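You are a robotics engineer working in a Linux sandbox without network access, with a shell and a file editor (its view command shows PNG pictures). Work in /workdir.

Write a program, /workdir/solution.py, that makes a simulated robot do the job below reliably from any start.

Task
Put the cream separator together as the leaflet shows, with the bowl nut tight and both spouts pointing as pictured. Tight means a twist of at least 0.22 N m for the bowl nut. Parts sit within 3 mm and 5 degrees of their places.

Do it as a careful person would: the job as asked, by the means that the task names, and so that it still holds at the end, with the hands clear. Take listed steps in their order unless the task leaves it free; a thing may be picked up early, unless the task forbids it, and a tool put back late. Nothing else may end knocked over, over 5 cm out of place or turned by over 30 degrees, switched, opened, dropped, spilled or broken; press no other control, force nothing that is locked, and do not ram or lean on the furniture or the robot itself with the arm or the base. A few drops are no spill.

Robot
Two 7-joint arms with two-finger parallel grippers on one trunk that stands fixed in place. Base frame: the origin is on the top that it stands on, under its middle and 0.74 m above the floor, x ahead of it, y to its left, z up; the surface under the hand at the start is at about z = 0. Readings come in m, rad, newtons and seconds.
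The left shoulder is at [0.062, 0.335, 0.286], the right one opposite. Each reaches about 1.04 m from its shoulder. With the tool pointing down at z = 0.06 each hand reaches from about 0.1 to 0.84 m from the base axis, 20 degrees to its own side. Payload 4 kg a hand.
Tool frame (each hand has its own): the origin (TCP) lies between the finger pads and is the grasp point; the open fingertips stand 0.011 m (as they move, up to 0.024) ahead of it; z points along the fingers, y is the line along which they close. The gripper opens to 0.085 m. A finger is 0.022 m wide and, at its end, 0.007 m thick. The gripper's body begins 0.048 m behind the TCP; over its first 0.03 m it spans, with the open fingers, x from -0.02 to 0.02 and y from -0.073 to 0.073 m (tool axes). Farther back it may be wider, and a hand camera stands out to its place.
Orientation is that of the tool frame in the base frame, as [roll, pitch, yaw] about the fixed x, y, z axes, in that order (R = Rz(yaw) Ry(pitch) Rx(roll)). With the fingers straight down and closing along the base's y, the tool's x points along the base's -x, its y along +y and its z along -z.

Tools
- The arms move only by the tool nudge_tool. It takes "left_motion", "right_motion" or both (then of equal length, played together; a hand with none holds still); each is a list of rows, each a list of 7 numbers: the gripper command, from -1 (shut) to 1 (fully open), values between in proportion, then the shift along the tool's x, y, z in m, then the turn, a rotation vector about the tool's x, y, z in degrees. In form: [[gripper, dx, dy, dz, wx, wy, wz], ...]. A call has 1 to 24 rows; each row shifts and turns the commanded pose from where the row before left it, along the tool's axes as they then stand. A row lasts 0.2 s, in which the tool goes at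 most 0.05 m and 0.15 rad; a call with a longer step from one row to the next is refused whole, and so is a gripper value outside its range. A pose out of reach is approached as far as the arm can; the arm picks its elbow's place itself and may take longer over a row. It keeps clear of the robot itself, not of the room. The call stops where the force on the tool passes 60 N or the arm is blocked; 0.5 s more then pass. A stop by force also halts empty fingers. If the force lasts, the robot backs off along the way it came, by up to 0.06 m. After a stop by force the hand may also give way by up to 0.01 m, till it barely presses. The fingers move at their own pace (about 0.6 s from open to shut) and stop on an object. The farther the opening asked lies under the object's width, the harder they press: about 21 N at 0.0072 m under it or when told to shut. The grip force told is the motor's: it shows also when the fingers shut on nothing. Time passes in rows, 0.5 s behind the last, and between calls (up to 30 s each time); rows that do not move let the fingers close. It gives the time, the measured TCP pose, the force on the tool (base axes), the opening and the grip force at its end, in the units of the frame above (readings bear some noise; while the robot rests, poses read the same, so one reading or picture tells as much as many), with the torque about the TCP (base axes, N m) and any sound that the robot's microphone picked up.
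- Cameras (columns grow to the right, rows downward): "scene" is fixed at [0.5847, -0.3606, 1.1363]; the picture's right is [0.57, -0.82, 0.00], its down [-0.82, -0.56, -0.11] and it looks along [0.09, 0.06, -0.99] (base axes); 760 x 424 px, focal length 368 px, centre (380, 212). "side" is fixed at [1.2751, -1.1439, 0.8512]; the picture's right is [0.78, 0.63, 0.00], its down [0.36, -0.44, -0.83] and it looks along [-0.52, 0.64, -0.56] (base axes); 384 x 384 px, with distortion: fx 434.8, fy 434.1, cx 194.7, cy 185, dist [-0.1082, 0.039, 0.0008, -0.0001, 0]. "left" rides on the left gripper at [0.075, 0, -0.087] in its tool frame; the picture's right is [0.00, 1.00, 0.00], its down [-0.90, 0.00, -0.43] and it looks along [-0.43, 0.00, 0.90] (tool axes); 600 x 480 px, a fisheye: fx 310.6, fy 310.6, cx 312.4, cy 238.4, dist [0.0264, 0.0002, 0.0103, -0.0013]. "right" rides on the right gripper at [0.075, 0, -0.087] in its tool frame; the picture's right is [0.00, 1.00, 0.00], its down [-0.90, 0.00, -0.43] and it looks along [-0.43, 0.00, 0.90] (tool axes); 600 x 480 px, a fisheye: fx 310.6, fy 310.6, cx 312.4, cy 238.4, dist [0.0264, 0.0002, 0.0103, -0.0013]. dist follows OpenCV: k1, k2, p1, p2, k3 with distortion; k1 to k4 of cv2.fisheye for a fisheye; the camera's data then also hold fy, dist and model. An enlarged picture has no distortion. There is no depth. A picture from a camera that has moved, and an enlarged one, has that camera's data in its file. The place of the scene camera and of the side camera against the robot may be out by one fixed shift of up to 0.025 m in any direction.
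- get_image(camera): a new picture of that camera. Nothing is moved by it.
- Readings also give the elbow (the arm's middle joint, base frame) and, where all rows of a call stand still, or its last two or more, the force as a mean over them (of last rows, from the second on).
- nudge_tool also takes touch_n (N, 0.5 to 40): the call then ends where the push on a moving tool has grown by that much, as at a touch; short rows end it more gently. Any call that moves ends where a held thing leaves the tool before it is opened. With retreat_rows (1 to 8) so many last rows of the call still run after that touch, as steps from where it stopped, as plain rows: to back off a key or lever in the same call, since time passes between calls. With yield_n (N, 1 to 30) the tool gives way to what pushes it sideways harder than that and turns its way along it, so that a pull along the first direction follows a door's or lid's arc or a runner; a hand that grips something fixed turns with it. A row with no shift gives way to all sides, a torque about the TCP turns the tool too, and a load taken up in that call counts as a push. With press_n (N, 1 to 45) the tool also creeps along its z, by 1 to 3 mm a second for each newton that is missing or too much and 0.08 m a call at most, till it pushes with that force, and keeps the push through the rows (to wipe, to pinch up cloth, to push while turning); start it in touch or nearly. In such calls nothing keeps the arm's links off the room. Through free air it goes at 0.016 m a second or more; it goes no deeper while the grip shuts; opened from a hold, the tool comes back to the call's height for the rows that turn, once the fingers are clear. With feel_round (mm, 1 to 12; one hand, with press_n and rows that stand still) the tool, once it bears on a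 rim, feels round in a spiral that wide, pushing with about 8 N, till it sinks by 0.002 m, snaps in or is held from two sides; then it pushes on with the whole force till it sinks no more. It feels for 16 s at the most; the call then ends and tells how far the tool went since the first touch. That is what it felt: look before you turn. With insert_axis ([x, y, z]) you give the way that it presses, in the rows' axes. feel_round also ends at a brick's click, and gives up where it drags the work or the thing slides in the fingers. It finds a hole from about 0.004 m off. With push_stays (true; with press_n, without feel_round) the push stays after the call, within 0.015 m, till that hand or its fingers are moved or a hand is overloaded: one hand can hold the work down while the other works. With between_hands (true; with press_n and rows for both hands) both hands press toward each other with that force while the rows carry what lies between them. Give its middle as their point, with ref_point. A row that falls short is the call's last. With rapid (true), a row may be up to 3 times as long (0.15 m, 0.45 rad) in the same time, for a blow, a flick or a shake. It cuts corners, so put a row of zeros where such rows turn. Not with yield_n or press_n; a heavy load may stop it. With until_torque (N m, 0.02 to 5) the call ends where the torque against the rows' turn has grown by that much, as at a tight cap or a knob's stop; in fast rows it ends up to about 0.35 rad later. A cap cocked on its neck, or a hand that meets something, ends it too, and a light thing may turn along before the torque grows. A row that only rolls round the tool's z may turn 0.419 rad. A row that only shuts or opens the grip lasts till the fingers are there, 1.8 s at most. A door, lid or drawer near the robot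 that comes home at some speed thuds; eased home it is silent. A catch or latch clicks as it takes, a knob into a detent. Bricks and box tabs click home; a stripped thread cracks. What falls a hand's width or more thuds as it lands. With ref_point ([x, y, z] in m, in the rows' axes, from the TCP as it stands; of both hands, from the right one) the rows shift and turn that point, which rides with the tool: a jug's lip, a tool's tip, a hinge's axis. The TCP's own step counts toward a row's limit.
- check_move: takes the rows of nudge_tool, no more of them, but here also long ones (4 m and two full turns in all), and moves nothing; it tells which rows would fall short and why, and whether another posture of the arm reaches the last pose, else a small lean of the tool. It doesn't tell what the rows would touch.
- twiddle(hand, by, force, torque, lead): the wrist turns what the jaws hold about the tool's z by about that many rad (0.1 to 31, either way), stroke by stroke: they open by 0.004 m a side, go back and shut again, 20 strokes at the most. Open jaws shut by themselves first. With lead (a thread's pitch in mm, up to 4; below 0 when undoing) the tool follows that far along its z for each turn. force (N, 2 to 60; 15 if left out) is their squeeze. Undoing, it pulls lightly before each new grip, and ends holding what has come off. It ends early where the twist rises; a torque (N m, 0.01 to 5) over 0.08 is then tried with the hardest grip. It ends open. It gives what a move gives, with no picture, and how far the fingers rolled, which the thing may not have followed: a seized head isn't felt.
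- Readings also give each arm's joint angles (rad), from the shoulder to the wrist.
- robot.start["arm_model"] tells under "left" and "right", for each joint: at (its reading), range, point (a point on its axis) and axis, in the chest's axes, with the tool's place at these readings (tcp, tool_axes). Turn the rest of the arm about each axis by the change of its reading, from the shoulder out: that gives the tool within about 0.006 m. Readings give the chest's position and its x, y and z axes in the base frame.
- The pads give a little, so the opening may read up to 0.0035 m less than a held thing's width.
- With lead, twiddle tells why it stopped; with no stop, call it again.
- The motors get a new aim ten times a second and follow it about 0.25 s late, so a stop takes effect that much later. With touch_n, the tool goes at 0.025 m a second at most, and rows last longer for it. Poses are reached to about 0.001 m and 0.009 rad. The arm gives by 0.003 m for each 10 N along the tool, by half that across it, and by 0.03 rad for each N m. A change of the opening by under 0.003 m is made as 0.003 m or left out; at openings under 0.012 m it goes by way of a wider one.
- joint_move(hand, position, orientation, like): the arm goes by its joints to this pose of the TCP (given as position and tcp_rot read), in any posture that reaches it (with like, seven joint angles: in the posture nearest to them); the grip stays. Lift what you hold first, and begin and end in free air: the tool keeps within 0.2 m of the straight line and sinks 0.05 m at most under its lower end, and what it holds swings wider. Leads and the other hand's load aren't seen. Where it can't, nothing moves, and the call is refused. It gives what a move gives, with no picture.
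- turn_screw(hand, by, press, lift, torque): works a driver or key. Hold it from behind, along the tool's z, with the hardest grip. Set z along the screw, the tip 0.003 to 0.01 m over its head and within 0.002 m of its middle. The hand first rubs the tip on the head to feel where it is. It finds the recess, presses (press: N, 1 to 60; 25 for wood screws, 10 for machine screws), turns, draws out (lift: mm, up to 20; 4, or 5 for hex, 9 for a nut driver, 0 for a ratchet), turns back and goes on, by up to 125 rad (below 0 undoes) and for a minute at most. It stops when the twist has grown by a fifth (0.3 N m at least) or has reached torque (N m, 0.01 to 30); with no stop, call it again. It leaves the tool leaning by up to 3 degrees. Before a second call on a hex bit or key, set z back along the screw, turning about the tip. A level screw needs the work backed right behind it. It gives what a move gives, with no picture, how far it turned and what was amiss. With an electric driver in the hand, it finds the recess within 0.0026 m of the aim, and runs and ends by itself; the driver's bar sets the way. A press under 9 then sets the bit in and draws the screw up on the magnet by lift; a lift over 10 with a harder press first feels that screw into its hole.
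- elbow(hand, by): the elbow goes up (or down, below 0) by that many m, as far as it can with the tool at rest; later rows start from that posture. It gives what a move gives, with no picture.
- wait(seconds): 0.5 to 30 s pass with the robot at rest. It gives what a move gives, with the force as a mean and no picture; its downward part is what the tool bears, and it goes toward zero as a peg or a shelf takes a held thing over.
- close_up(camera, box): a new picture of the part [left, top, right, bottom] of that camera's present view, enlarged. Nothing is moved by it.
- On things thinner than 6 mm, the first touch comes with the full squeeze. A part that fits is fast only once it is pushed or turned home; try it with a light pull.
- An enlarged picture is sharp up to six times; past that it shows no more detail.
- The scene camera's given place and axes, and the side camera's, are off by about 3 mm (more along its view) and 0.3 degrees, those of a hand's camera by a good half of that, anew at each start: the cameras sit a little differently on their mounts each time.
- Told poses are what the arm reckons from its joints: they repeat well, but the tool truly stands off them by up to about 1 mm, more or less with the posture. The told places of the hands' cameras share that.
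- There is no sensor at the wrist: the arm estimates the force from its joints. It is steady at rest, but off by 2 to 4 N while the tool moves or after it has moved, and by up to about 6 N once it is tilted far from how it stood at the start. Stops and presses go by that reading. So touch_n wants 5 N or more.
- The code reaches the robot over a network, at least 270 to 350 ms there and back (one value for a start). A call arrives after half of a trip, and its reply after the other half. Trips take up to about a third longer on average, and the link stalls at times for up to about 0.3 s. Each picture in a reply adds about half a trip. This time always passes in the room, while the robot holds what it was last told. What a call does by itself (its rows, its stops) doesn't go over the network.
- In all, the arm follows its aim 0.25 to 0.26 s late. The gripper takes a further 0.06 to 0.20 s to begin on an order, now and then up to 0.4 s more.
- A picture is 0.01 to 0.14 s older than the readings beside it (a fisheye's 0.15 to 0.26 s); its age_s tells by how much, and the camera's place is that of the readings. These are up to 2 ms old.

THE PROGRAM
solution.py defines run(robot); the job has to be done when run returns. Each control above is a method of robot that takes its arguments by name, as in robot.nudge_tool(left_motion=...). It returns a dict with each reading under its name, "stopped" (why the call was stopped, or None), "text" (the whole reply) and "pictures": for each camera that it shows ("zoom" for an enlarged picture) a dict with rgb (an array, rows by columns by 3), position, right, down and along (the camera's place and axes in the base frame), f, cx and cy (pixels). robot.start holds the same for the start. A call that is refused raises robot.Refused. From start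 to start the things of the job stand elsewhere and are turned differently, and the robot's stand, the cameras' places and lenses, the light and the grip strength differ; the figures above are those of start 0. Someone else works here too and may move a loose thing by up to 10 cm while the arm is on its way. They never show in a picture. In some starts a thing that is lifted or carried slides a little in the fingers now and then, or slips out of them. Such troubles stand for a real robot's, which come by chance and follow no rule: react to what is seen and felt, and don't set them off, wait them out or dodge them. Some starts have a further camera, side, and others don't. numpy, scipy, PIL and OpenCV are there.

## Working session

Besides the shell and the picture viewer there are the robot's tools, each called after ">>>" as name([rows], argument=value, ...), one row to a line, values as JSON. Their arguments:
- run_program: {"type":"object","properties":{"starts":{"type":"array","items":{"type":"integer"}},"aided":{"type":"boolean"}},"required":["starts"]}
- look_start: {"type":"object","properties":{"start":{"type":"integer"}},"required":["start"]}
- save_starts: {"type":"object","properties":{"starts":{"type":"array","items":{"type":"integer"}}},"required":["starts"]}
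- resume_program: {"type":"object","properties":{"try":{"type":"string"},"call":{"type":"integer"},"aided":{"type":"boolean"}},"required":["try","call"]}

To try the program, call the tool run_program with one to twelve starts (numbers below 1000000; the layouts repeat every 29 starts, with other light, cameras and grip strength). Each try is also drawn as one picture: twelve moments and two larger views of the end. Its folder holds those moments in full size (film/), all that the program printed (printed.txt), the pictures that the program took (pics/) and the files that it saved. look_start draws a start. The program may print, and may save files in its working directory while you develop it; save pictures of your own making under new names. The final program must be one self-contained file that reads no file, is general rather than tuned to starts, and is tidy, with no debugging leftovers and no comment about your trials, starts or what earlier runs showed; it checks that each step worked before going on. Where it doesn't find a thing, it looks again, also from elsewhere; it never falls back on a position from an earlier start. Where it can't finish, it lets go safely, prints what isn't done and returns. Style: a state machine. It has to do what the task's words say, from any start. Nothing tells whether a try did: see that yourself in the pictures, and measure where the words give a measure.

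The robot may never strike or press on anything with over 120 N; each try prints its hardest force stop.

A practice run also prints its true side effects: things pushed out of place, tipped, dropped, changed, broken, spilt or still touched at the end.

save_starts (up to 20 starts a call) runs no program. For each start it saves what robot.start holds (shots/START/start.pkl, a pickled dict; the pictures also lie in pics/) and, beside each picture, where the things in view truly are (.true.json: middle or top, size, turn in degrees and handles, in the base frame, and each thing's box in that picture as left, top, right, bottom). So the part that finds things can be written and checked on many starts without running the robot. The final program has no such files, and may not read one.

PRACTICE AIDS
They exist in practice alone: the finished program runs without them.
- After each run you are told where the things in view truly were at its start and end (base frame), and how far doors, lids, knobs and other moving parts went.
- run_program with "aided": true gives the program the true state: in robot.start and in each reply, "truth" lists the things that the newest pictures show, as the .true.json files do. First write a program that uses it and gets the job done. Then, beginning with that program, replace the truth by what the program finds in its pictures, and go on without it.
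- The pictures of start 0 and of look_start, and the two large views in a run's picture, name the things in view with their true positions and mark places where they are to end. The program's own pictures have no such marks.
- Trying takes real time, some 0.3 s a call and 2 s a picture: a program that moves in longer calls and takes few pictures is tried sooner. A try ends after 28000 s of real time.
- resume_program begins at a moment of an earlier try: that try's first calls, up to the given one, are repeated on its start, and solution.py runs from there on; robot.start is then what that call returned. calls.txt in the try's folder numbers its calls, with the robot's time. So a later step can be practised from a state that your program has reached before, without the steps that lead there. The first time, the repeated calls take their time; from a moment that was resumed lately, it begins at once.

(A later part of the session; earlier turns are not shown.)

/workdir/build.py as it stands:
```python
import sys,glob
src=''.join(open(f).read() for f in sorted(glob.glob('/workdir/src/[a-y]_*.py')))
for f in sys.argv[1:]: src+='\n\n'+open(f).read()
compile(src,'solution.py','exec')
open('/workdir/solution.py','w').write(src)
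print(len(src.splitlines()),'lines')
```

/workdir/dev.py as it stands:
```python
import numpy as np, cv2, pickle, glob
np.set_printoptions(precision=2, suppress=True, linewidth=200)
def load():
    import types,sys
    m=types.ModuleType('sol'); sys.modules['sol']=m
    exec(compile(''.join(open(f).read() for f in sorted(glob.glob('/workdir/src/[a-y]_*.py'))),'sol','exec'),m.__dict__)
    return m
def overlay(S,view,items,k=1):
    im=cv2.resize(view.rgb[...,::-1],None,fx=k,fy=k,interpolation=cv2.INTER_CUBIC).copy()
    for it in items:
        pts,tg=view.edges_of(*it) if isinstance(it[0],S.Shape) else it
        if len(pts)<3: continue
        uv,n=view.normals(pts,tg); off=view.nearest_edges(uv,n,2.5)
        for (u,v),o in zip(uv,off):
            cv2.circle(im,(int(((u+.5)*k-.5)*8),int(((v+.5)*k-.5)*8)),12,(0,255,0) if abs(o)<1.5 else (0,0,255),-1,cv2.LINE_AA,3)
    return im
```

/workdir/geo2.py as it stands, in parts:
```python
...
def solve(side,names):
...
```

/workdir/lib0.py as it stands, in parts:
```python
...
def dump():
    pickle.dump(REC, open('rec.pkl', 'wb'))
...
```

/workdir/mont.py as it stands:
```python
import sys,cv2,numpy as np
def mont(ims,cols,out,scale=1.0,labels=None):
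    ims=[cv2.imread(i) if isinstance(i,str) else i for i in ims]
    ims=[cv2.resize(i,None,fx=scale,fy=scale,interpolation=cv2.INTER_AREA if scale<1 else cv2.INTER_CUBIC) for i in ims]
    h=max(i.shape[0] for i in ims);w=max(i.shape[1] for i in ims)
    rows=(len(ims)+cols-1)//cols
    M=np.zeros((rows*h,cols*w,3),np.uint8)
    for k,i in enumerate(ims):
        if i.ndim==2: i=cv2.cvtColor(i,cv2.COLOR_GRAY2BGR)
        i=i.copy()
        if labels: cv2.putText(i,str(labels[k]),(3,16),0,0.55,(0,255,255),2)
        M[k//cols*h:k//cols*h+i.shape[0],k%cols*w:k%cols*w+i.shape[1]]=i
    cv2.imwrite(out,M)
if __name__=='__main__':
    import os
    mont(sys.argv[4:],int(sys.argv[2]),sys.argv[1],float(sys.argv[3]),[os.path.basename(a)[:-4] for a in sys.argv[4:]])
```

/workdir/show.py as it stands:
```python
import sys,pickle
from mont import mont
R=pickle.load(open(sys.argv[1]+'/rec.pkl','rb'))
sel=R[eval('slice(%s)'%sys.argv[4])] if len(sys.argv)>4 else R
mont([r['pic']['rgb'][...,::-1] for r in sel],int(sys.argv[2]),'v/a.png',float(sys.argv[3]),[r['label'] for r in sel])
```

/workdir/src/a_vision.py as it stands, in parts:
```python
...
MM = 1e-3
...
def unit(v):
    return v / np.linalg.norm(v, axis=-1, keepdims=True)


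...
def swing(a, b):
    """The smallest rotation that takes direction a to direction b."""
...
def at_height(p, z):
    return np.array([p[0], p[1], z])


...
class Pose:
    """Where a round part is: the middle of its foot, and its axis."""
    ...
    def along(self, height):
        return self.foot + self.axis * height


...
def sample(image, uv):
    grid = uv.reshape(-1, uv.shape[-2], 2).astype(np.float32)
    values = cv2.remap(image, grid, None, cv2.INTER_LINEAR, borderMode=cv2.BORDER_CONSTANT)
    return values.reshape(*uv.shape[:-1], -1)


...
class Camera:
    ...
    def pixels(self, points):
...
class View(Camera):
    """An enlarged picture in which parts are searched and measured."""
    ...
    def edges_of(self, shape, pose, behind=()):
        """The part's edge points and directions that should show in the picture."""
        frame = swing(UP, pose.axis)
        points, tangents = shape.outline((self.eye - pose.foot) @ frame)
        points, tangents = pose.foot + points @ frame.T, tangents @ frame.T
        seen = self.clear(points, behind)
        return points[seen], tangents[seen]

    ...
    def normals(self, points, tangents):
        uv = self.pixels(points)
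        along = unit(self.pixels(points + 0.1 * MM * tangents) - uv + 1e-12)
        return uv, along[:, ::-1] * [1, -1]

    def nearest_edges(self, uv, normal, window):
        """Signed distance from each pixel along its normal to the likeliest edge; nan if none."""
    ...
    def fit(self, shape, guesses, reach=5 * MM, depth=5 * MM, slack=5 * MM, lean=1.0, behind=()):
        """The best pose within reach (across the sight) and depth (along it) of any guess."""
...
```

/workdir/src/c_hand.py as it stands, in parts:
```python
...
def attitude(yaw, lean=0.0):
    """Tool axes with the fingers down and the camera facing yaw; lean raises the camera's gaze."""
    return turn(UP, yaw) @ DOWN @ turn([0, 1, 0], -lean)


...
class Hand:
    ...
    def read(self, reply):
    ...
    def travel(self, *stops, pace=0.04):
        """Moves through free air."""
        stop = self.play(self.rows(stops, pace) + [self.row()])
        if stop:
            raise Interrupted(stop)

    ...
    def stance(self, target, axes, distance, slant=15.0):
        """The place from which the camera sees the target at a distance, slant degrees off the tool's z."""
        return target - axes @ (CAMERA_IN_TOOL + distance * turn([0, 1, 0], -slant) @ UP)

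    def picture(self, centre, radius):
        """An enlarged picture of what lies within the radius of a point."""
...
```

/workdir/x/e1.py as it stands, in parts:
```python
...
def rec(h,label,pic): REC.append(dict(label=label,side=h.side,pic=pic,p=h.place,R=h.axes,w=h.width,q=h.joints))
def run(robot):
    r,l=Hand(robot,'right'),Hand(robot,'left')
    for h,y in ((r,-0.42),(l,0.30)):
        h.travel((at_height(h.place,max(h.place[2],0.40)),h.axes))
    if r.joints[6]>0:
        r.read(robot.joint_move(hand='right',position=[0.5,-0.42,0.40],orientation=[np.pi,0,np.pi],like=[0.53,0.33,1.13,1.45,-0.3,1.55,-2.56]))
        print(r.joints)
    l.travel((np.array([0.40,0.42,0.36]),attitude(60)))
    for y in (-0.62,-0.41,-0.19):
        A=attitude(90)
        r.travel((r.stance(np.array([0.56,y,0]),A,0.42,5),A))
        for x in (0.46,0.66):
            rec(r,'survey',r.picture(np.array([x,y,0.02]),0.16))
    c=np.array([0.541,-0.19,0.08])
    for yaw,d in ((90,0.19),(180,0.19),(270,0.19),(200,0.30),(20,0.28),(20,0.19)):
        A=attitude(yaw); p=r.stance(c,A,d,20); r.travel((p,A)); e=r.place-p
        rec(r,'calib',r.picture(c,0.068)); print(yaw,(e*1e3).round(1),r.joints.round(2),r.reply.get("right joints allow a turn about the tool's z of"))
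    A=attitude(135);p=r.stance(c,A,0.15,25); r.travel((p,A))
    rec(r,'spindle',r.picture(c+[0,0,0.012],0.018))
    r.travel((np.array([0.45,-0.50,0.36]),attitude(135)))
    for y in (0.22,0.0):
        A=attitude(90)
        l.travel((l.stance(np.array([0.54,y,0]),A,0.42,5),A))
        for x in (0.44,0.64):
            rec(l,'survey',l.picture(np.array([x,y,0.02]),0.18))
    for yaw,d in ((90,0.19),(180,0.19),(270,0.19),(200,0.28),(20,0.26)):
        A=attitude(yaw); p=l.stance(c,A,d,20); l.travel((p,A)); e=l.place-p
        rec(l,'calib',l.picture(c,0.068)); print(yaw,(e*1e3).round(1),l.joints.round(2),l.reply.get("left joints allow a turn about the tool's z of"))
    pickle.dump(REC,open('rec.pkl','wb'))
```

>>> run_program(starts=[1])

```text
start 1: the program ran to its end; ended at 82 s after 45 calls; force stops 0; side effects: none; picture: runs/012_start1/film.png
truly, at the start (base frame, m): separator stand middle [0.5, -0.19, 0.048], turned 90.0 degrees; bowl bottom middle [0.48, -0.402, 0.054], turned 86.0 degrees; bowl gasket middle [0.654, -0.335, 0.024], turned 86.0 degrees; milk distributor middle [0.475, -0.48, 0.032], turned 86.0 degrees; cone disc middle [0.555, -0.563, 0.029], turned 86.0 degrees; cone disc middle [0.55, -0.641, 0.029], turned 86.0 degrees; cone disc middle [0.56, -0.485, 0.029], turned 86.0 degrees; cone disc middle [0.635, -0.646, 0.029], turned 86.0 degrees; cone disc middle [0.64, -0.568, 0.029], turned 86.0 degrees; cone disc middle [0.645, -0.491, 0.029], turned 86.0 degrees; copper top disc middle [0.565, -0.407, 0.035], turned 86.0 degrees; bowl hood middle [0.47, -0.558, 0.039], turned 86.0 degrees; skim milk spout middle [0.619, 0.003, 0.033], turned 143.0 degrees; cream spout middle [0.623, 0.168, 0.04], turned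 -90.0 degrees; float chamber middle [0.443, -0.029, 0.028], turned 95.0 degrees; milk float middle [0.649, -0.413, 0.022], turned 86.0 degrees
truly, at the end (base frame, m): separator stand middle [0.5, -0.19, 0.048], turned 90.0 degrees; bowl bottom middle [0.48, -0.402, 0.054], turned 86.0 degrees; bowl gasket middle [0.654, -0.335, 0.024], turned 86.0 degrees; milk distributor middle [0.475, -0.48, 0.032], turned 86.0 degrees; cone disc middle [0.555, -0.563, 0.029], turned 86.0 degrees; cone disc middle [0.55, -0.641, 0.029], turned 86.0 degrees; cone disc middle [0.56, -0.485, 0.029], turned 86.0 degrees; cone disc middle [0.635, -0.646, 0.029], turned 86.0 degrees; cone disc middle [0.64, -0.568, 0.029], turned 86.0 degrees; cone disc middle [0.645, -0.491, 0.029], turned 86.0 degrees; copper top disc middle [0.565, -0.407, 0.035], turned 86.0 degrees; bowl hood middle [0.47, -0.558, 0.039], turned 86.0 degrees; skim milk spout middle [0.619, 0.003, 0.033], turned 143.0 degrees; cream spout middle [0.623, 0.168, 0.04], turned -90.0 degrees; float chamber middle [0.443, -0.029, 0.028], turned 95.0 degrees; milk float middle [0.649, -0.413, 0.022], turned 86.0 degrees
90 [-0.7 -1.7 -0.4] [ 0.66  0.63  0.59  1.52 -0.38  1.11 -1.55] [2.094, -5.76]
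180 [ 0.2  0.1 -0.1] [ 0.4   0.56  0.18  1.56 -0.1   1.03 -0.2 ] [3.665, -4.189]
270 [-0.1  0.4  0.3] [ 0.13  0.58 -0.2   1.53  0.13  1.04  1.2 ] [5.236, -2.618]
200 [ 0.8  0.1 -0.2] [ 0.33  0.55  0.08  1.21 -0.04  1.38  0.09] [3.665, -3.665]
20 [-0.4 -0.5 -0. ] [ 0.79  0.53  0.83  1.46 -0.39  1.32 -2.72] [0.873, -6.283]
20 [-0.   0.6 -0. ] [ 0.73  0.69  0.76  1.5  -0.5   1.16 -2.67] [0.698, -6.283]
90 [ 0.9 -0.5  1.1] [ 0.84  1.18  0.23  0.27 -0.22  1.7   0.79] [2.269, -3.84]
180 [ 0.1  0.5 -0.4] [ 0.87  1.17  0.33  0.3  -0.31  1.68 -0.78] [3.84, -2.269]
270 [-3.5  2.6 -1.7] [ 0.85  1.29  0.74  0.02 -0.73  1.83 -2.23] [5.236, -0.873]
200 [-20.5 -10.3 -72.1] [ 0.85  1.26  0.88  0.04 -0.87  1.84 -2.04] [5.061, -1.047]
20 [  4.7   1.9 -24.9] [ 0.87  1.23  1.66  0.04 -1.66  1.89  0.19] [2.793, -3.316]
```

```bash
cd /workdir && python3 show.py runs/012_start1 6 0.52; python3 - <<'EOF'
s=open('/workdir/x/e1.py').read()
s=s.replace("""    for yaw,d in ((90,0.19),(180,0.19),(270,0.19),(200,0.28),(20,0.26)):
        A=attitude(yaw); p=l.stance(c,A,d,20); l.travel((p,A)); e=l.place-p
        rec(l,'calib',l.picture(c,0.068)); print(yaw,(e*1e3).round(1),l.joints.round(2),l.reply.get("left joints allow a turn about the tool's z of"))
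""","""    for name,c in (('tank',[0.46,0.16,0.05]),('cream',[0.635,0.19,0.04]),('chamber',[0.45,-0.025,0.03])):
      c=np.array(c)
      for yaw,d in ((20,0.22),(140,0.26),(260,0.22)):
        A=attitude(yaw); p=l.stance(c,A,d,20); l.travel((p,A))
        rec(l,name,l.picture(c,0.1))
""").replace("; print(yaw,(e*1e3).round(1),r.joints.round(2),r.reply.get(\"right joints allow a turn about the tool's z of\"))","")
open('/workdir/x/e1.py','w').write(s)
EOF
python3 build.py x/e1.py
```

```text
613 lines
```

View /workdir/v/a.png

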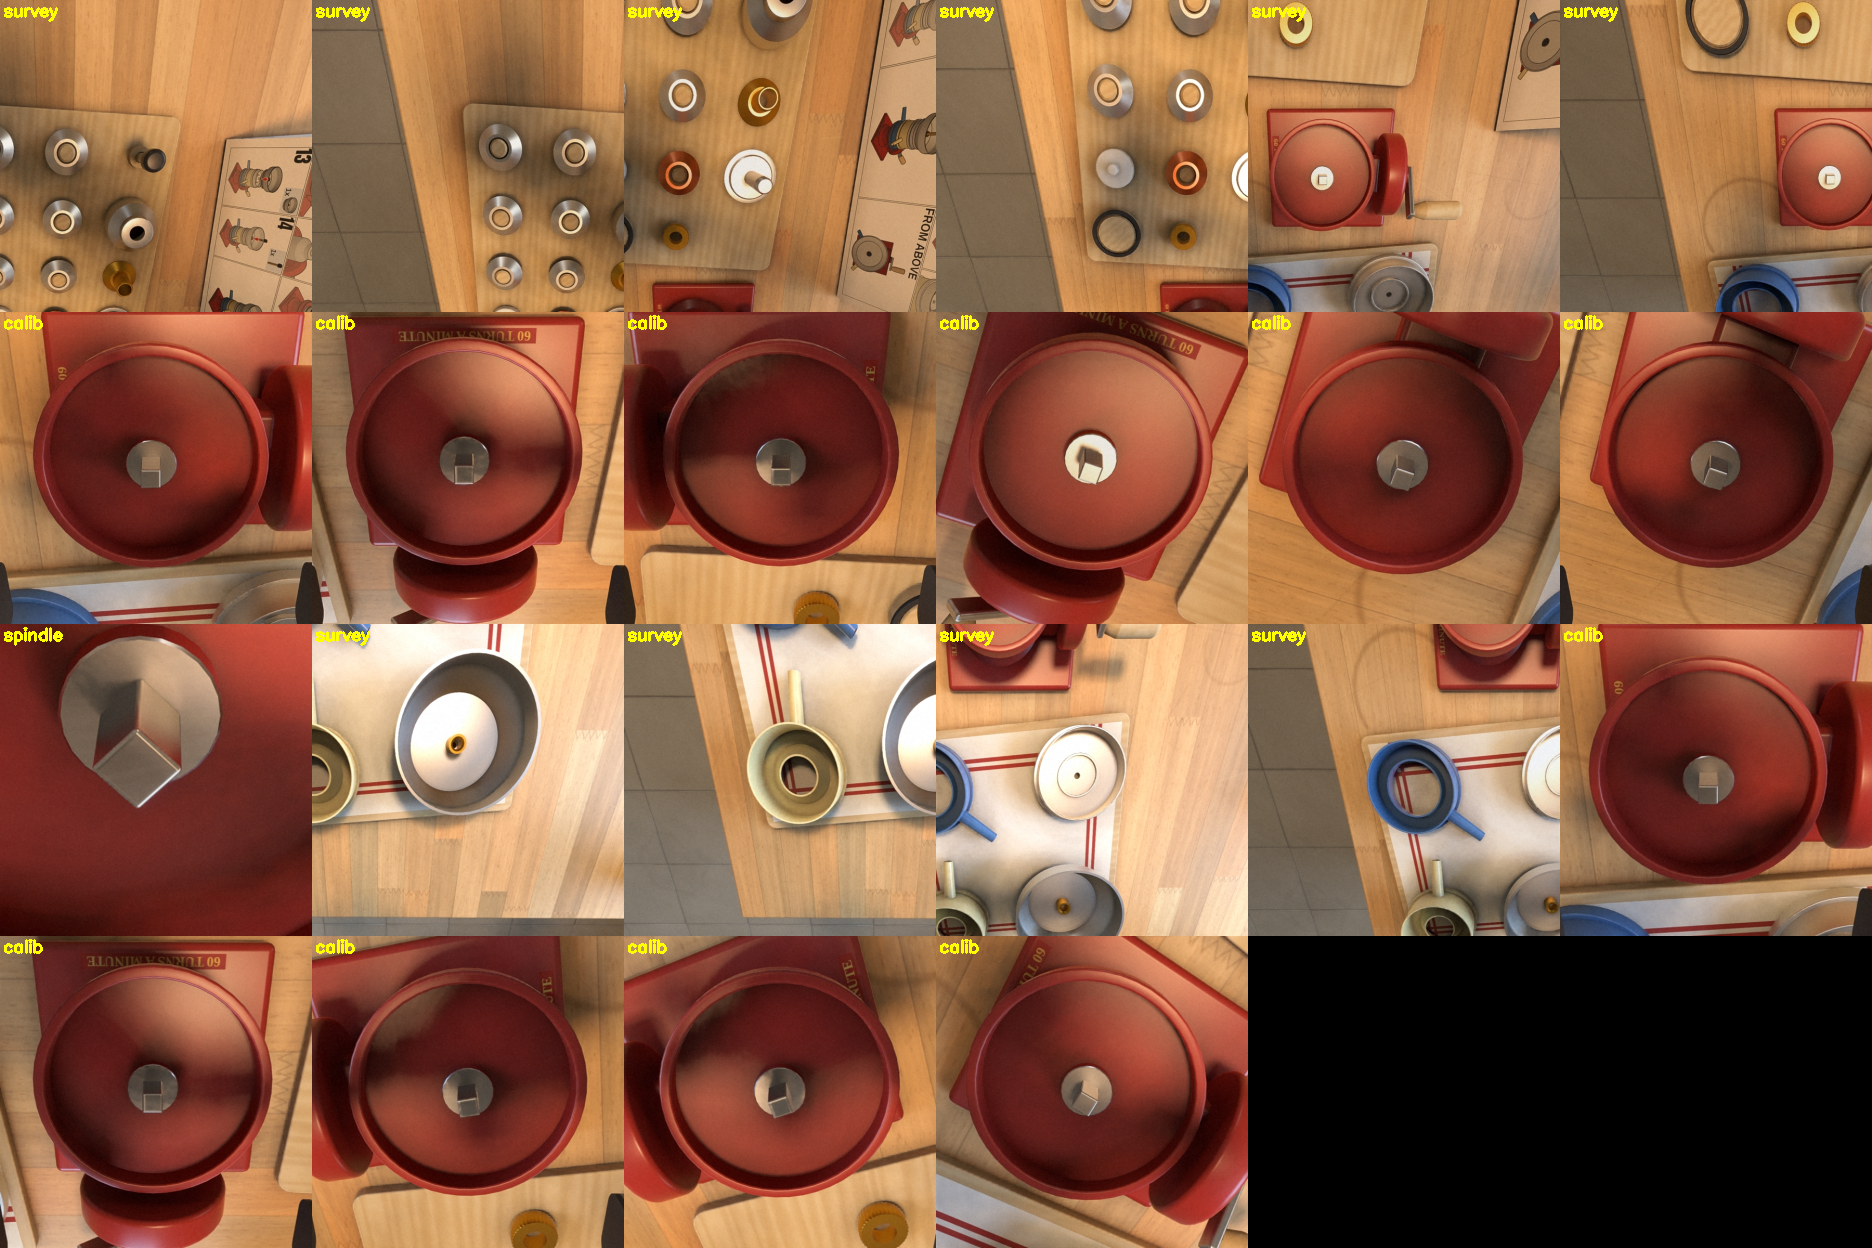

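>>> run_program(starts=[13,10,4,7])

```text
start 13: the program ran to its end; ended at 123 s after 55 calls; force stops 0; side effects: none; picture: runs/013_start13/film.png
truly, at the start (base frame, m): separator stand middle [0.5, -0.19, 0.048], turned 90.0 degrees; bowl bottom middle [0.502, -0.409, 0.054], turned 89.0 degrees; bowl gasket middle [0.673, -0.333, 0.024], turned 89.0 degrees; milk distributor middle [0.501, -0.487, 0.032], turned 89.0 degrees; cone disc middle [0.585, -0.566, 0.029], turned 89.0 degrees; cone disc middle [0.584, -0.644, 0.029], turned 89.0 degrees; cone disc middle [0.586, -0.488, 0.029], turned 89.0 degrees; cone disc middle [0.669, -0.645, 0.029], turned 89.0 degrees; cone disc middle [0.67, -0.567, 0.029], turned 89.0 degrees; cone disc middle [0.671, -0.489, 0.029], turned 89.0 degrees; copper top disc middle [0.587, -0.41, 0.035], turned 89.0 degrees; bowl hood middle [0.5, -0.565, 0.039], turned 89.0 degrees; skim milk spout middle [0.618, 0.007, 0.033], turned 137.0 degrees; cream spout middle [0.639, 0.171, 0.04], turned -96.0 degrees; float chamber middle [0.44, -0.006, 0.028], turned 89.0 degrees; milk float middle [0.672, -0.411, 0.022], turned 89.0 degrees
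truly, at the end (base frame, m): separator stand middle [0.5, -0.19, 0.048], turned 90.0 degrees; bowl bottom middle [0.502, -0.409, 0.054], turned 89.0 degrees; bowl gasket middle [0.673, -0.333, 0.024], turned 89.0 degrees; milk distributor middle [0.501, -0.487, 0.032], turned 89.0 degrees; cone disc middle [0.585, -0.566, 0.029], turned 89.0 degrees; cone disc middle [0.584, -0.644, 0.029], turned 89.0 degrees; cone disc middle [0.586, -0.488, 0.029], turned 89.0 degrees; cone disc middle [0.669, -0.645, 0.029], turned 89.0 degrees; cone disc middle [0.67, -0.567, 0.029], turned 89.0 degrees; cone disc middle [0.671, -0.489, 0.029], turned 89.0 degrees; copper top disc middle [0.587, -0.41, 0.035], turned 89.0 degrees; bowl hood middle [0.5, -0.565, 0.039], turned 89.0 degrees; skim milk spout middle [0.618, 0.007, 0.033], turned 137.0 degrees; cream spout middle [0.639, 0.171, 0.04], turned -96.0 degrees; float chamber middle [0.44, -0.006, 0.028], turned 89.0 degrees; milk float middle [0.672, -0.411, 0.022], turned 89.0 degrees
[ 0.454  0.459  1.145  1.19  -0.417  1.731 -2.566]

start 10: the program ran to its end; ended at 109 s after 54 calls; force stops 0; side effects: none; picture: runs/013_start10/film.png
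truly, at the start (base frame, m): separator stand middle [0.5, -0.19, 0.048], turned 90.0 degrees; bowl bottom middle [0.508, -0.403, 0.054], turned 86.0 degrees; bowl gasket middle [0.684, -0.337, 0.024], turned 86.0 degrees; milk distributor middle [0.503, -0.481, 0.032], turned 86.0 degrees; cone disc middle [0.582, -0.564, 0.029], turned 86.0 degrees; cone disc middle [0.576, -0.642, 0.029], turned 86.0 degrees; cone disc middle [0.588, -0.487, 0.029], turned 86.0 degrees; cone disc middle [0.661, -0.648, 0.029], turned 86.0 degrees; cone disc middle [0.667, -0.57, 0.029], turned 86.0 degrees; cone disc middle [0.672, -0.493, 0.029], turned 86.0 degrees; copper top disc middle [0.593, -0.409, 0.035], turned 86.0 degrees; bowl hood middle [0.497, -0.558, 0.039], turned 86.0 degrees; skim milk spout middle [0.617, 0.005, 0.033], turned 137.0 degrees; cream spout middle [0.639, 0.169, 0.04], turned -96.0 degrees; float chamber middle [0.439, -0.008, 0.028], turned 89.0 degrees; milk float middle [0.678, -0.415, 0.022], turned 86.0 degrees
truly, at the end (base frame, m): separator stand middle [0.5, -0.19, 0.048], turned 90.0 degrees; bowl bottom middle [0.508, -0.403, 0.054], turned 86.0 degrees; bowl gasket middle [0.684, -0.337, 0.024], turned 86.0 degrees; milk distributor middle [0.503, -0.481, 0.032], turned 86.0 degrees; cone disc middle [0.582, -0.564, 0.029], turned 86.0 degrees; cone disc middle [0.576, -0.642, 0.029], turned 86.0 degrees; cone disc middle [0.588, -0.487, 0.029], turned 86.0 degrees; cone disc middle [0.661, -0.648, 0.029], turned 86.0 degrees; cone disc middle [0.667, -0.57, 0.029], turned 86.0 degrees; cone disc middle [0.672, -0.493, 0.029], turned 86.0 degrees; copper top disc middle [0.593, -0.409, 0.035], turned 86.0 degrees; bowl hood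 middle [0.497, -0.558, 0.039], turned 86.0 degrees; skim milk spout middle [0.617, 0.005, 0.033], turned 137.0 degrees; cream spout middle [0.639, 0.169, 0.04], turned -96.0 degrees; float chamber middle [0.439, -0.008, 0.028], turned 89.0 degrees; milk float middle [0.678, -0.415, 0.022], turned 86.0 degrees

start 4: the program ran to its end; ended at 111 s after 54 calls; force stops 0; side effects: none; picture: runs/013_start4/film.png
truly, at the start (base frame, m): separator stand middle [0.5, -0.188, 0.048], turned 91.0 degrees; bowl bottom middle [0.508, -0.41, 0.054], turned 87.0 degrees; bowl gasket middle [0.681, -0.34, 0.024], turned 87.0 degrees; milk distributor middle [0.504, -0.487, 0.032], turned 87.0 degrees; cone disc middle [0.585, -0.569, 0.029], turned 87.0 degrees; cone disc middle [0.581, -0.647, 0.029], turned 87.0 degrees; cone disc middle [0.589, -0.492, 0.029], turned 87.0 degrees; cone disc middle [0.666, -0.651, 0.029], turned 87.0 degrees; cone disc middle [0.67, -0.574, 0.029], turned 87.0 degrees; cone disc middle [0.674, -0.496, 0.029], turned 87.0 degrees; copper top disc middle [0.593, -0.414, 0.035], turned 87.0 degrees; bowl hood middle [0.5, -0.565, 0.039], turned 87.0 degrees; skim milk spout middle [0.634, -0.005, 0.033], turned 138.0 degrees; cream spout middle [0.652, 0.16, 0.04], turned -95.0 degrees; float chamber middle [0.457, -0.022, 0.028], turned 90.0 degrees; milk float middle [0.678, -0.418, 0.022], turned 87.0 degrees
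truly, at the end (base frame, m): separator stand middle [0.5, -0.188, 0.048], turned 91.0 degrees; bowl bottom middle [0.508, -0.41, 0.054], turned 87.0 degrees; bowl gasket middle [0.681, -0.34, 0.024], turned 87.0 degrees; milk distributor middle [0.504, -0.487, 0.032], turned 87.0 degrees; cone disc middle [0.585, -0.569, 0.029], turned 87.0 degrees; cone disc middle [0.581, -0.647, 0.029], turned 87.0 degrees; cone disc middle [0.589, -0.492, 0.029], turned 87.0 degrees; cone disc middle [0.666, -0.651, 0.029], turned 87.0 degrees; cone disc middle [0.67, -0.574, 0.029], turned 87.0 degrees; cone disc middle [0.674, -0.496, 0.029], turned 87.0 degrees; copper top disc middle [0.593, -0.414, 0.035], turned 87.0 degrees; bowl hood middle [0.5, -0.565, 0.039], turned 87.0 degrees; skim milk spout middle [0.634, -0.005, 0.033], turned 138.0 degrees; cream spout middle [0.652, 0.16, 0.04], turned -95.0 degrees; float chamber middle [0.457, -0.022, 0.028], turned 90.0 degrees; milk float middle [0.678, -0.418, 0.022], turned 87.0 degrees

start 7: the program ran to its end; ended at 114 s after 54 calls; force stops 0; side effects: none; picture: runs/013_start7/film.png
truly, at the start (base frame, m): separator stand middle [0.492, -0.19, 0.048], turned 90.0 degrees; bowl bottom middle [0.495, -0.412, 0.054], turned 90.0 degrees; bowl gasket middle [0.665, -0.334, 0.024], turned 90.0 degrees; milk distributor middle [0.495, -0.49, 0.032], turned 90.0 degrees; cone disc middle [0.58, -0.568, 0.029], turned 90.0 degrees; cone disc middle [0.58, -0.646, 0.029], turned 90.0 degrees; cone disc middle [0.58, -0.49, 0.029], turned 90.0 degrees; cone disc middle [0.665, -0.646, 0.029], turned 90.0 degrees; cone disc middle [0.665, -0.568, 0.029], turned 90.0 degrees; cone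 disc middle [0.665, -0.49, 0.029], turned 90.0 degrees; copper top disc middle [0.58, -0.412, 0.035], turned 90.0 degrees; bowl hood middle [0.495, -0.568, 0.039], turned 90.0 degrees; skim milk spout middle [0.647, -0.002, 0.033], turned 142.0 degrees; cream spout middle [0.654, 0.164, 0.04], turned -91.0 degrees; float chamber middle [0.471, -0.031, 0.028], turned 94.0 degrees; milk float middle [0.665, -0.412, 0.022], turned 90.0 degrees
truly, at the end (base frame, m): separator stand middle [0.492, -0.19, 0.048], turned 90.0 degrees; bowl bottom middle [0.495, -0.412, 0.054], turned 90.0 degrees; bowl gasket middle [0.665, -0.334, 0.024], turned 90.0 degrees; milk distributor middle [0.495, -0.49, 0.032], turned 90.0 degrees; cone disc middle [0.58, -0.568, 0.029], turned 90.0 degrees; cone disc middle [0.58, -0.646, 0.029], turned 90.0 degrees; cone disc middle [0.58, -0.49, 0.029], turned 90.0 degrees; cone disc middle [0.665, -0.646, 0.029], turned 90.0 degrees; cone disc middle [0.665, -0.568, 0.029], turned 90.0 degrees; cone disc middle [0.665, -0.49, 0.029], turned 90.0 degrees; copper top disc middle [0.58, -0.412, 0.035], turned 90.0 degrees; bowl hood middle [0.495, -0.568, 0.039], turned 90.0 degrees; skim milk spout middle [0.647, -0.002, 0.033], turned 142.0 degrees; cream spout middle [0.654, 0.164, 0.04], turned -91.0 degrees; float chamber middle [0.471, -0.031, 0.028], turned 94.0 degrees; milk float middle [0.665, -0.412, 0.022], turned 90.0 degrees
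```

```bash
cd /workdir && cat >> src/a_vision.py <<'EOF'


def solve_mount(sightings, height):
    """The camera's shift and turn on its mount that makes sightings (view, point) of one
    point agree, and the worst disagreement left. The point is known to be at a height."""
    slopes, misses = [], []
    for view, point in sightings:
        sight = unit(point - view.eye)
        weight = (np.eye(3) - 0.7 * np.outer(sight, sight)) / (0.2 * MM)
        swung = np.cross(view.axes.T, point - view.eye).T
        slopes.append(weight @ np.c_[view.axes, swung, -np.eye(3)])
        misses.append(-weight @ point)
    prior = np.diag([1 / (2 * MM)] * 3 + [1 / 0.003] * 3 + [0, 0, 1 / (0.5 * MM)])
    slope, miss = np.vstack([*slopes, prior]), np.concatenate([*misses, prior[:, 8] * height])
    solution = np.linalg.lstsq(slope, miss, rcond=None)[0]
    return solution[:6], np.abs(slope @ solution - miss)[:-9].max() * 0.2 * MM
EOF
cat > t2.py <<'EOF'
from dev import *; from mont import mont; import time
S=load()
out={}
for d in ['012_start1','013_start13','013_start10','013_start4','013_start7']:
    R=pickle.load(open(f'runs/{d}/rec.pkl','rb'))
    C=[r for r in R if r['label']=='calib' and r['side']=='right']
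    s=[]
    for r in C:
        v=S.View(r['pic'],np.zeros(6)); p=v.fit(S.STAND,[S.Pose(np.array([.541,-.19,0]))],reach=.015,depth=.005,lean=.3)
        s.append((v,p.along(.08)))
    m,res=S.solve_mount(s,.08); m2,res2=S.solve_mount([s[i] for i in (0,2,3,5)],.08)
    print(d,m*1e3,'%.2f'%(res*1e3),m2*1e3,'%.2f'%(res2*1e3))
    P=[]
    for r in C:
        v=S.View(r['pic'],m); p=v.fit(S.STAND,[S.Pose(np.array([.541,-.19,0]))],reach=.015,depth=.005,lean=.3); P.append([*p.foot*1e3,p.support,p.tilt])
    P=np.array(P); print(P.mean(0),P.std(0))
    out[d]=m
pickle.dump(out,open('mounts.pkl','wb'))
EOF
python3 t2.py
```

```text
012_start1 [ 1.51  1.72  0.26  0.14 -1.76 -0.23] 0.33 [ 1.33  1.87  0.32  1.33 -0.7  -0.16] 0.24
[ 541.63 -188.98   -0.05    0.75    0.09] [0.21 0.15 0.38 0.08 0.05]
013_start13 [-0.43  2.83  3.36  1.38 -1.28 -0.14] 0.30 [-0.41  2.84  3.4   1.53 -1.23 -0.14] 0.28
[ 541.85 -190.87    0.14    0.78    0.09] [0.12 0.1  0.4  0.04 0.06]
013_start10 [ 2.2   0.2  -1.23  0.71  1.87  0.13] 0.34 [ 2.16  0.37 -1.16  1.66  1.93  0.17] 0.30
[ 543.14 -190.05   -0.14    0.76    0.08] [0.12 0.04 0.53 0.06 0.05]
013_start4 [ 1.25  0.68 -0.87  0.6  -0.99 -0.09] 0.24 [ 1.62  0.69 -0.88  0.48 -2.58 -0.26] 0.18
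[ 542.3  -187.32   -0.12    0.8     0.09] [0.14 0.1  0.3  0.06 0.03]
013_start7 [-0.42  0.16  2.09 -1.81 -1.85 -0.16] 0.26 [-0.4   0.34  2.03 -0.92 -2.2  -0.19] 0.26
[ 535.09 -189.05    0.19    0.77    0.07] [0.14 0.15 0.44 0.05 0.04]
```

```bash
cd /workdir && cat vis0.py; cat > tune.py <<'EOF'
from dev import *
def tune(S,shape,groups,its=8,freez=False,verbose=True,windows=(6,5,4,3,3,2.5,2.5,2.5)):
    """groups: list of ([views], pose, behind). tunes ring r,z and group xy"""
    import copy
    rings=shape.rings.copy(); r0=rings.copy(); n=len(rings); feet=[g[1].foot.copy() for g in groups]
    for win in windows:
        A=[];b=[];cnt=np.zeros((n,2))
        for gi,(views,pose,behind) in enumerate(groups):
            for v in views:
                for k in range(n):
                    sh=copy.copy(shape); sh.rings=rings[k:k+1]; sh.walls=np.zeros((0,3))
                    P=S.Pose(feet[gi],pose.axis); pts,tg=v.edges_of(sh,P,behind)
                    if len(pts)<3: continue
                    uv,nr=v.normals(pts,tg); off=v.nearest_edges(uv,nr,win); ok=np.isfinite(off)
                    cnt[k]+=[(np.abs(off)<1.2).sum(),len(off)]
                    pts,uv,nr,off=pts[ok],uv[ok],nr[ok],off[ok]
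                    if not len(pts): continue
                    rad=S.unit(pts-P.along(rings[k,1]))
                    d=lambda m:((v.pixels(pts+1e-5*m)-uv)*nr).sum(1)/1e-5*1e-3
                    J=np.zeros((len(pts),2*n+3*len(groups)))
                    J[:,2*k]=d(rad);J[:,2*k+1]=d(pose.axis)
                    for j in range(3): J[:,2*n+3*gi+j]=d(np.eye(3)[j])
                    A.append(J);b.append(off)
        A=np.vstack(A);b=np.concatenate(b);x=np.zeros(A.shape[1])
        st=np.r_[np.full(2*n,1.0),np.tile([.01,.01,1 if freez else 1e5],len(groups))]
        for _ in range(5):
            w=1/(1+((b-A@x)/(.25*win))**2)
            x=np.linalg.solve(A.T@(A*w[:,None])+np.diag(st),A.T@(w*b))
        rings+=x[:2*n].reshape(n,2)*1e-3
        for gi in range(len(groups)): feet[gi]+=x[2*n+3*gi:2*n+3*gi+3]*1e-3
    if verbose: print('rings=['+', '.join('(%.1f, %.1f)'%tuple(r*1e3) for r in rings)+']',(cnt[:,0]/np.maximum(cnt[:,1],1)).round(2),cnt[:,1].astype(int))
    return rings,feet
def rz(S,groups,rmax,zmax,step=.25,zmin=0):
    rs=np.arange(1,rmax,step)*1e-3; zs=np.arange(zmin,zmax,step)*1e-3; t=np.linspace(0,2*np.pi,90,endpoint=False)
    M=np.zeros((len(zs),len(rs)));c=0
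    for views,pose,_ in groups:
        for v in views:
            F=S.swing(S.UP,pose.axis)
            for i,z in enumerate(zs):
                loc=np.stack([rs[:,None]*np.cos(t),rs[:,None]*np.sin(t),np.full((len(rs),len(t)),z)],-1)
                tg=np.broadcast_to(np.stack([-np.sin(t),np.cos(t),0*t],-1),loc.shape)
                uv,n=v.normals(pose.foot+loc.reshape(-1,3)@F.T,tg.reshape(-1,3)@F.T); uv=uv.reshape(len(rs),len(t),2); n=n.reshape(uv.shape)
                gx,gy=S.sample(v.gx,uv),S.sample(v.gy,uv)
                a=np.linalg.norm(gx*n[...,:1]+gy*n[...,1:],axis=-1)-2*np.linalg.norm(gy*n[...,:1]-gx*n[...,1:],axis=-1)
                M[i]+=(np.maximum(a,0)/(np.maximum(a,0)+.5)).mean(1)
            c+=1
    M/=c
    from scipy import ndimage
    pk=np.argwhere((M==ndimage.maximum_filter(M,(13,5)))&(M>.12)); pk=sorted(pk,key=lambda p:-M[tuple(p)])[:14]
    print([(round(float(rs[j]*1e3),1),round(float(zs[i]*1e3),1),round(float(M[i,j]),2)) for i,j in pk])
    return (np.clip(M[::-1]/M.max(),0,1)*255).astype(np.uint8)
EOF
cat > t3.py <<'EOF'
from tune import *; from mont import mont; import json
S=load()
G={'tank':[],'cream':[],'chamber':[]}; ML={}
for d in ['013_start13','013_start10','013_start4','013_start7']:
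    R=pickle.load(open(f'runs/{d}/rec.pkl','rb'))
    s=[]
    for r in [r for r in R if r['label']=='chamber']:
        v=S.View(r['pic'],np.zeros(6)); p=v.fit(S.CHAMBER,[S.Pose(np.array([.45,-.025,.01]))],reach=.035,depth=.005,lean=.3); s.append((v,p.along(.03)))
    m,res=S.solve_mount(s,.04); print(d,m*1e3,res*1e3); ML[d]=m
    for n,sh,c in (('tank',S.TANK,[.46,.16,.01]),('cream',S.CREAM,[.635,.19,.01]),('chamber',S.CHAMBER,[.45,-.025,.01])):
        vs=[S.View(r['pic'],m) for r in R if r['label']==n]
        P=np.array([v.fit(sh,[S.Pose(np.array(c))],reach=.04,depth=.005,lean=.3).foot for v in vs]); 
        G[n].append((vs,S.Pose(S.at_height(P.mean(0),.01)),()))
ims=[]
for n,sh in (('tank',S.TANK),('cream',S.CREAM),('chamber',S.CHAMBER)):
    r,feet=tune(S,sh,G[n]); G[n]=[(g[0],S.Pose(f),()) for g,f in zip(G[n],feet)]
    ims.append(rz(S,G[n],82,75))
    ims.append(G[n][0][0][0].rgb[::2,::2,::-1])
pickle.dump(ML,open('mountsL.pkl','wb'))
mont(ims,2,'v/a.png',1.5)
EOF
python3 t3.py
```

```text
import numpy as np, cv2, pickle
from scipy.spatial.transform import Rotation as Rot
from lib0 import project
np.set_printoptions(precision=4, suppress=True, linewidth=200)
def grads(pic, s=1.0):
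    im = cv2.GaussianBlur(np.sqrt(pic['rgb'].astype(np.float32) + 8), (0, 0), s)
    return cv2.Sobel(im, -1, 1, 0, ksize=3) / 8, cv2.Sobel(im, -1, 0, 1, ksize=3) / 8
def samp(im, uv):
    sh = uv.shape[:-1]
    m = uv.reshape(-1, sh[-1], 2).astype(np.float32)
    return cv2.remap(im, m, None, cv2.INTER_LINEAR, borderMode=cv2.BORDER_CONSTANT).reshape(*sh, -1)
def rzmap(pic, xy, rs, zs, n=90):
    gx, gy = grads(pic)
    t = np.linspace(0, 2 * np.pi, n, endpoint=False)
    out = np.zeros((len(zs), len(rs)))
    for i, z in enumerate(zs):
        P = np.stack([xy[0] + rs[:, None] * np.cos(t), xy[1] + rs[:, None] * np.sin(t), np.full((len(rs), n), z)], -1)
        uv = project(pic, P.reshape(-1, 3)).reshape(len(rs), n, 2)
        tg = np.roll(uv, -1, 1) - np.roll(uv, 1, 1); tg /= np.linalg.norm(tg, axis=-1, keepdims=True)
        a, b = samp(gx, uv), samp(gy, uv)
        gn = np.linalg.norm(a * tg[..., 1:] - b * tg[..., :1], axis=-1); gt = np.linalg.norm(a * tg[..., :1] + b * tg[..., 1:], axis=-1)
        out[i] = np.tanh(np.maximum(gn - 3 * gt, 0) / 0.3).mean(1)
    return out
013_start13 [ 0.14  1.31 -0.06 -0.88 -1.21 -0.26] 0.2107633481187037
013_start10 [-0.66  0.7  -1.2  -1.09 -2.54 -0.55] 0.6819619118144035
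013_start4 [-0.38  1.42  0.2  -0.34  0.91  0.16] 0.1716970927721036
013_start7 [-0.83  1.21  0.31  0.61  1.2   0.25] 0.40080867036085693
rings=[(73.4, 69.7), (76.5, 69.7), (8.9, 35.0)] [0.78 0.76 0.49] [1285 1302  444]
[(54.0, 11.5, 0.67), (8.0, 31.0, 0.65), (73.5, 69.5, 0.6), (10.2, 30.8, 0.57), (76.5, 69.5, 0.43), (6.5, 25.2, 0.39), (76.5, 65.2, 0.34), (3.3, 11.2, 0.33), (10.8, 13.2, 0.28), (13.0, 22.5, 0.24), (12.0, 18.8, 0.24), (3.8, 18.2, 0.23), (72.0, 34.5, 0.22), (8.5, 3.8, 0.21)]
rings=[(51.5, 60.3), (53.3, 60.5), (24.0, 34.9), (21.8, 34.6), (57.6, 2.3)] [0.71 0.75 0.92 0.9  0.81] [1008 1032  648  612  227]
[(21.8, 34.5, 0.81), (24.0, 34.8, 0.7), (23.2, 30.5, 0.66), (51.5, 61.0, 0.59), (22.5, 38.5, 0.59), (51.8, 63.0, 0.59), (53.2, 60.5, 0.56), (36.0, 11.8, 0.38), (53.0, 7.8, 0.3), (53.8, 15.8, 0.29), (50.0, 37.5, 0.28), (51.0, 12.8, 0.28), (20.5, 19.5, 0.28), (50.0, 41.2, 0.28)]
rings=[(52.0, 35.6), (53.0, 37.2), (3.5, 10.5), (24.1, 15.1), (25.8, 15.1), (56.9, 13.9)] [0.85 0.72 0.86 0.85 0.71 0.67] [1020 1032  372  648  672  472]
[(3.8, 11.0, 0.79), (52.0, 35.2, 0.62), (24.2, 15.5, 0.49), (25.2, 12.2, 0.45), (23.5, 11.2, 0.44), (24.5, 8.5, 0.41), (52.8, 4.8, 0.3), (51.3, 12.0, 0.28), (57.0, 15.5, 0.26), (55.8, 0.0, 0.23), (56.2, 3.3, 0.22), (48.0, 13.0, 0.22), (53.8, 16.0, 0.2), (54.0, 18.5, 0.2)]
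```

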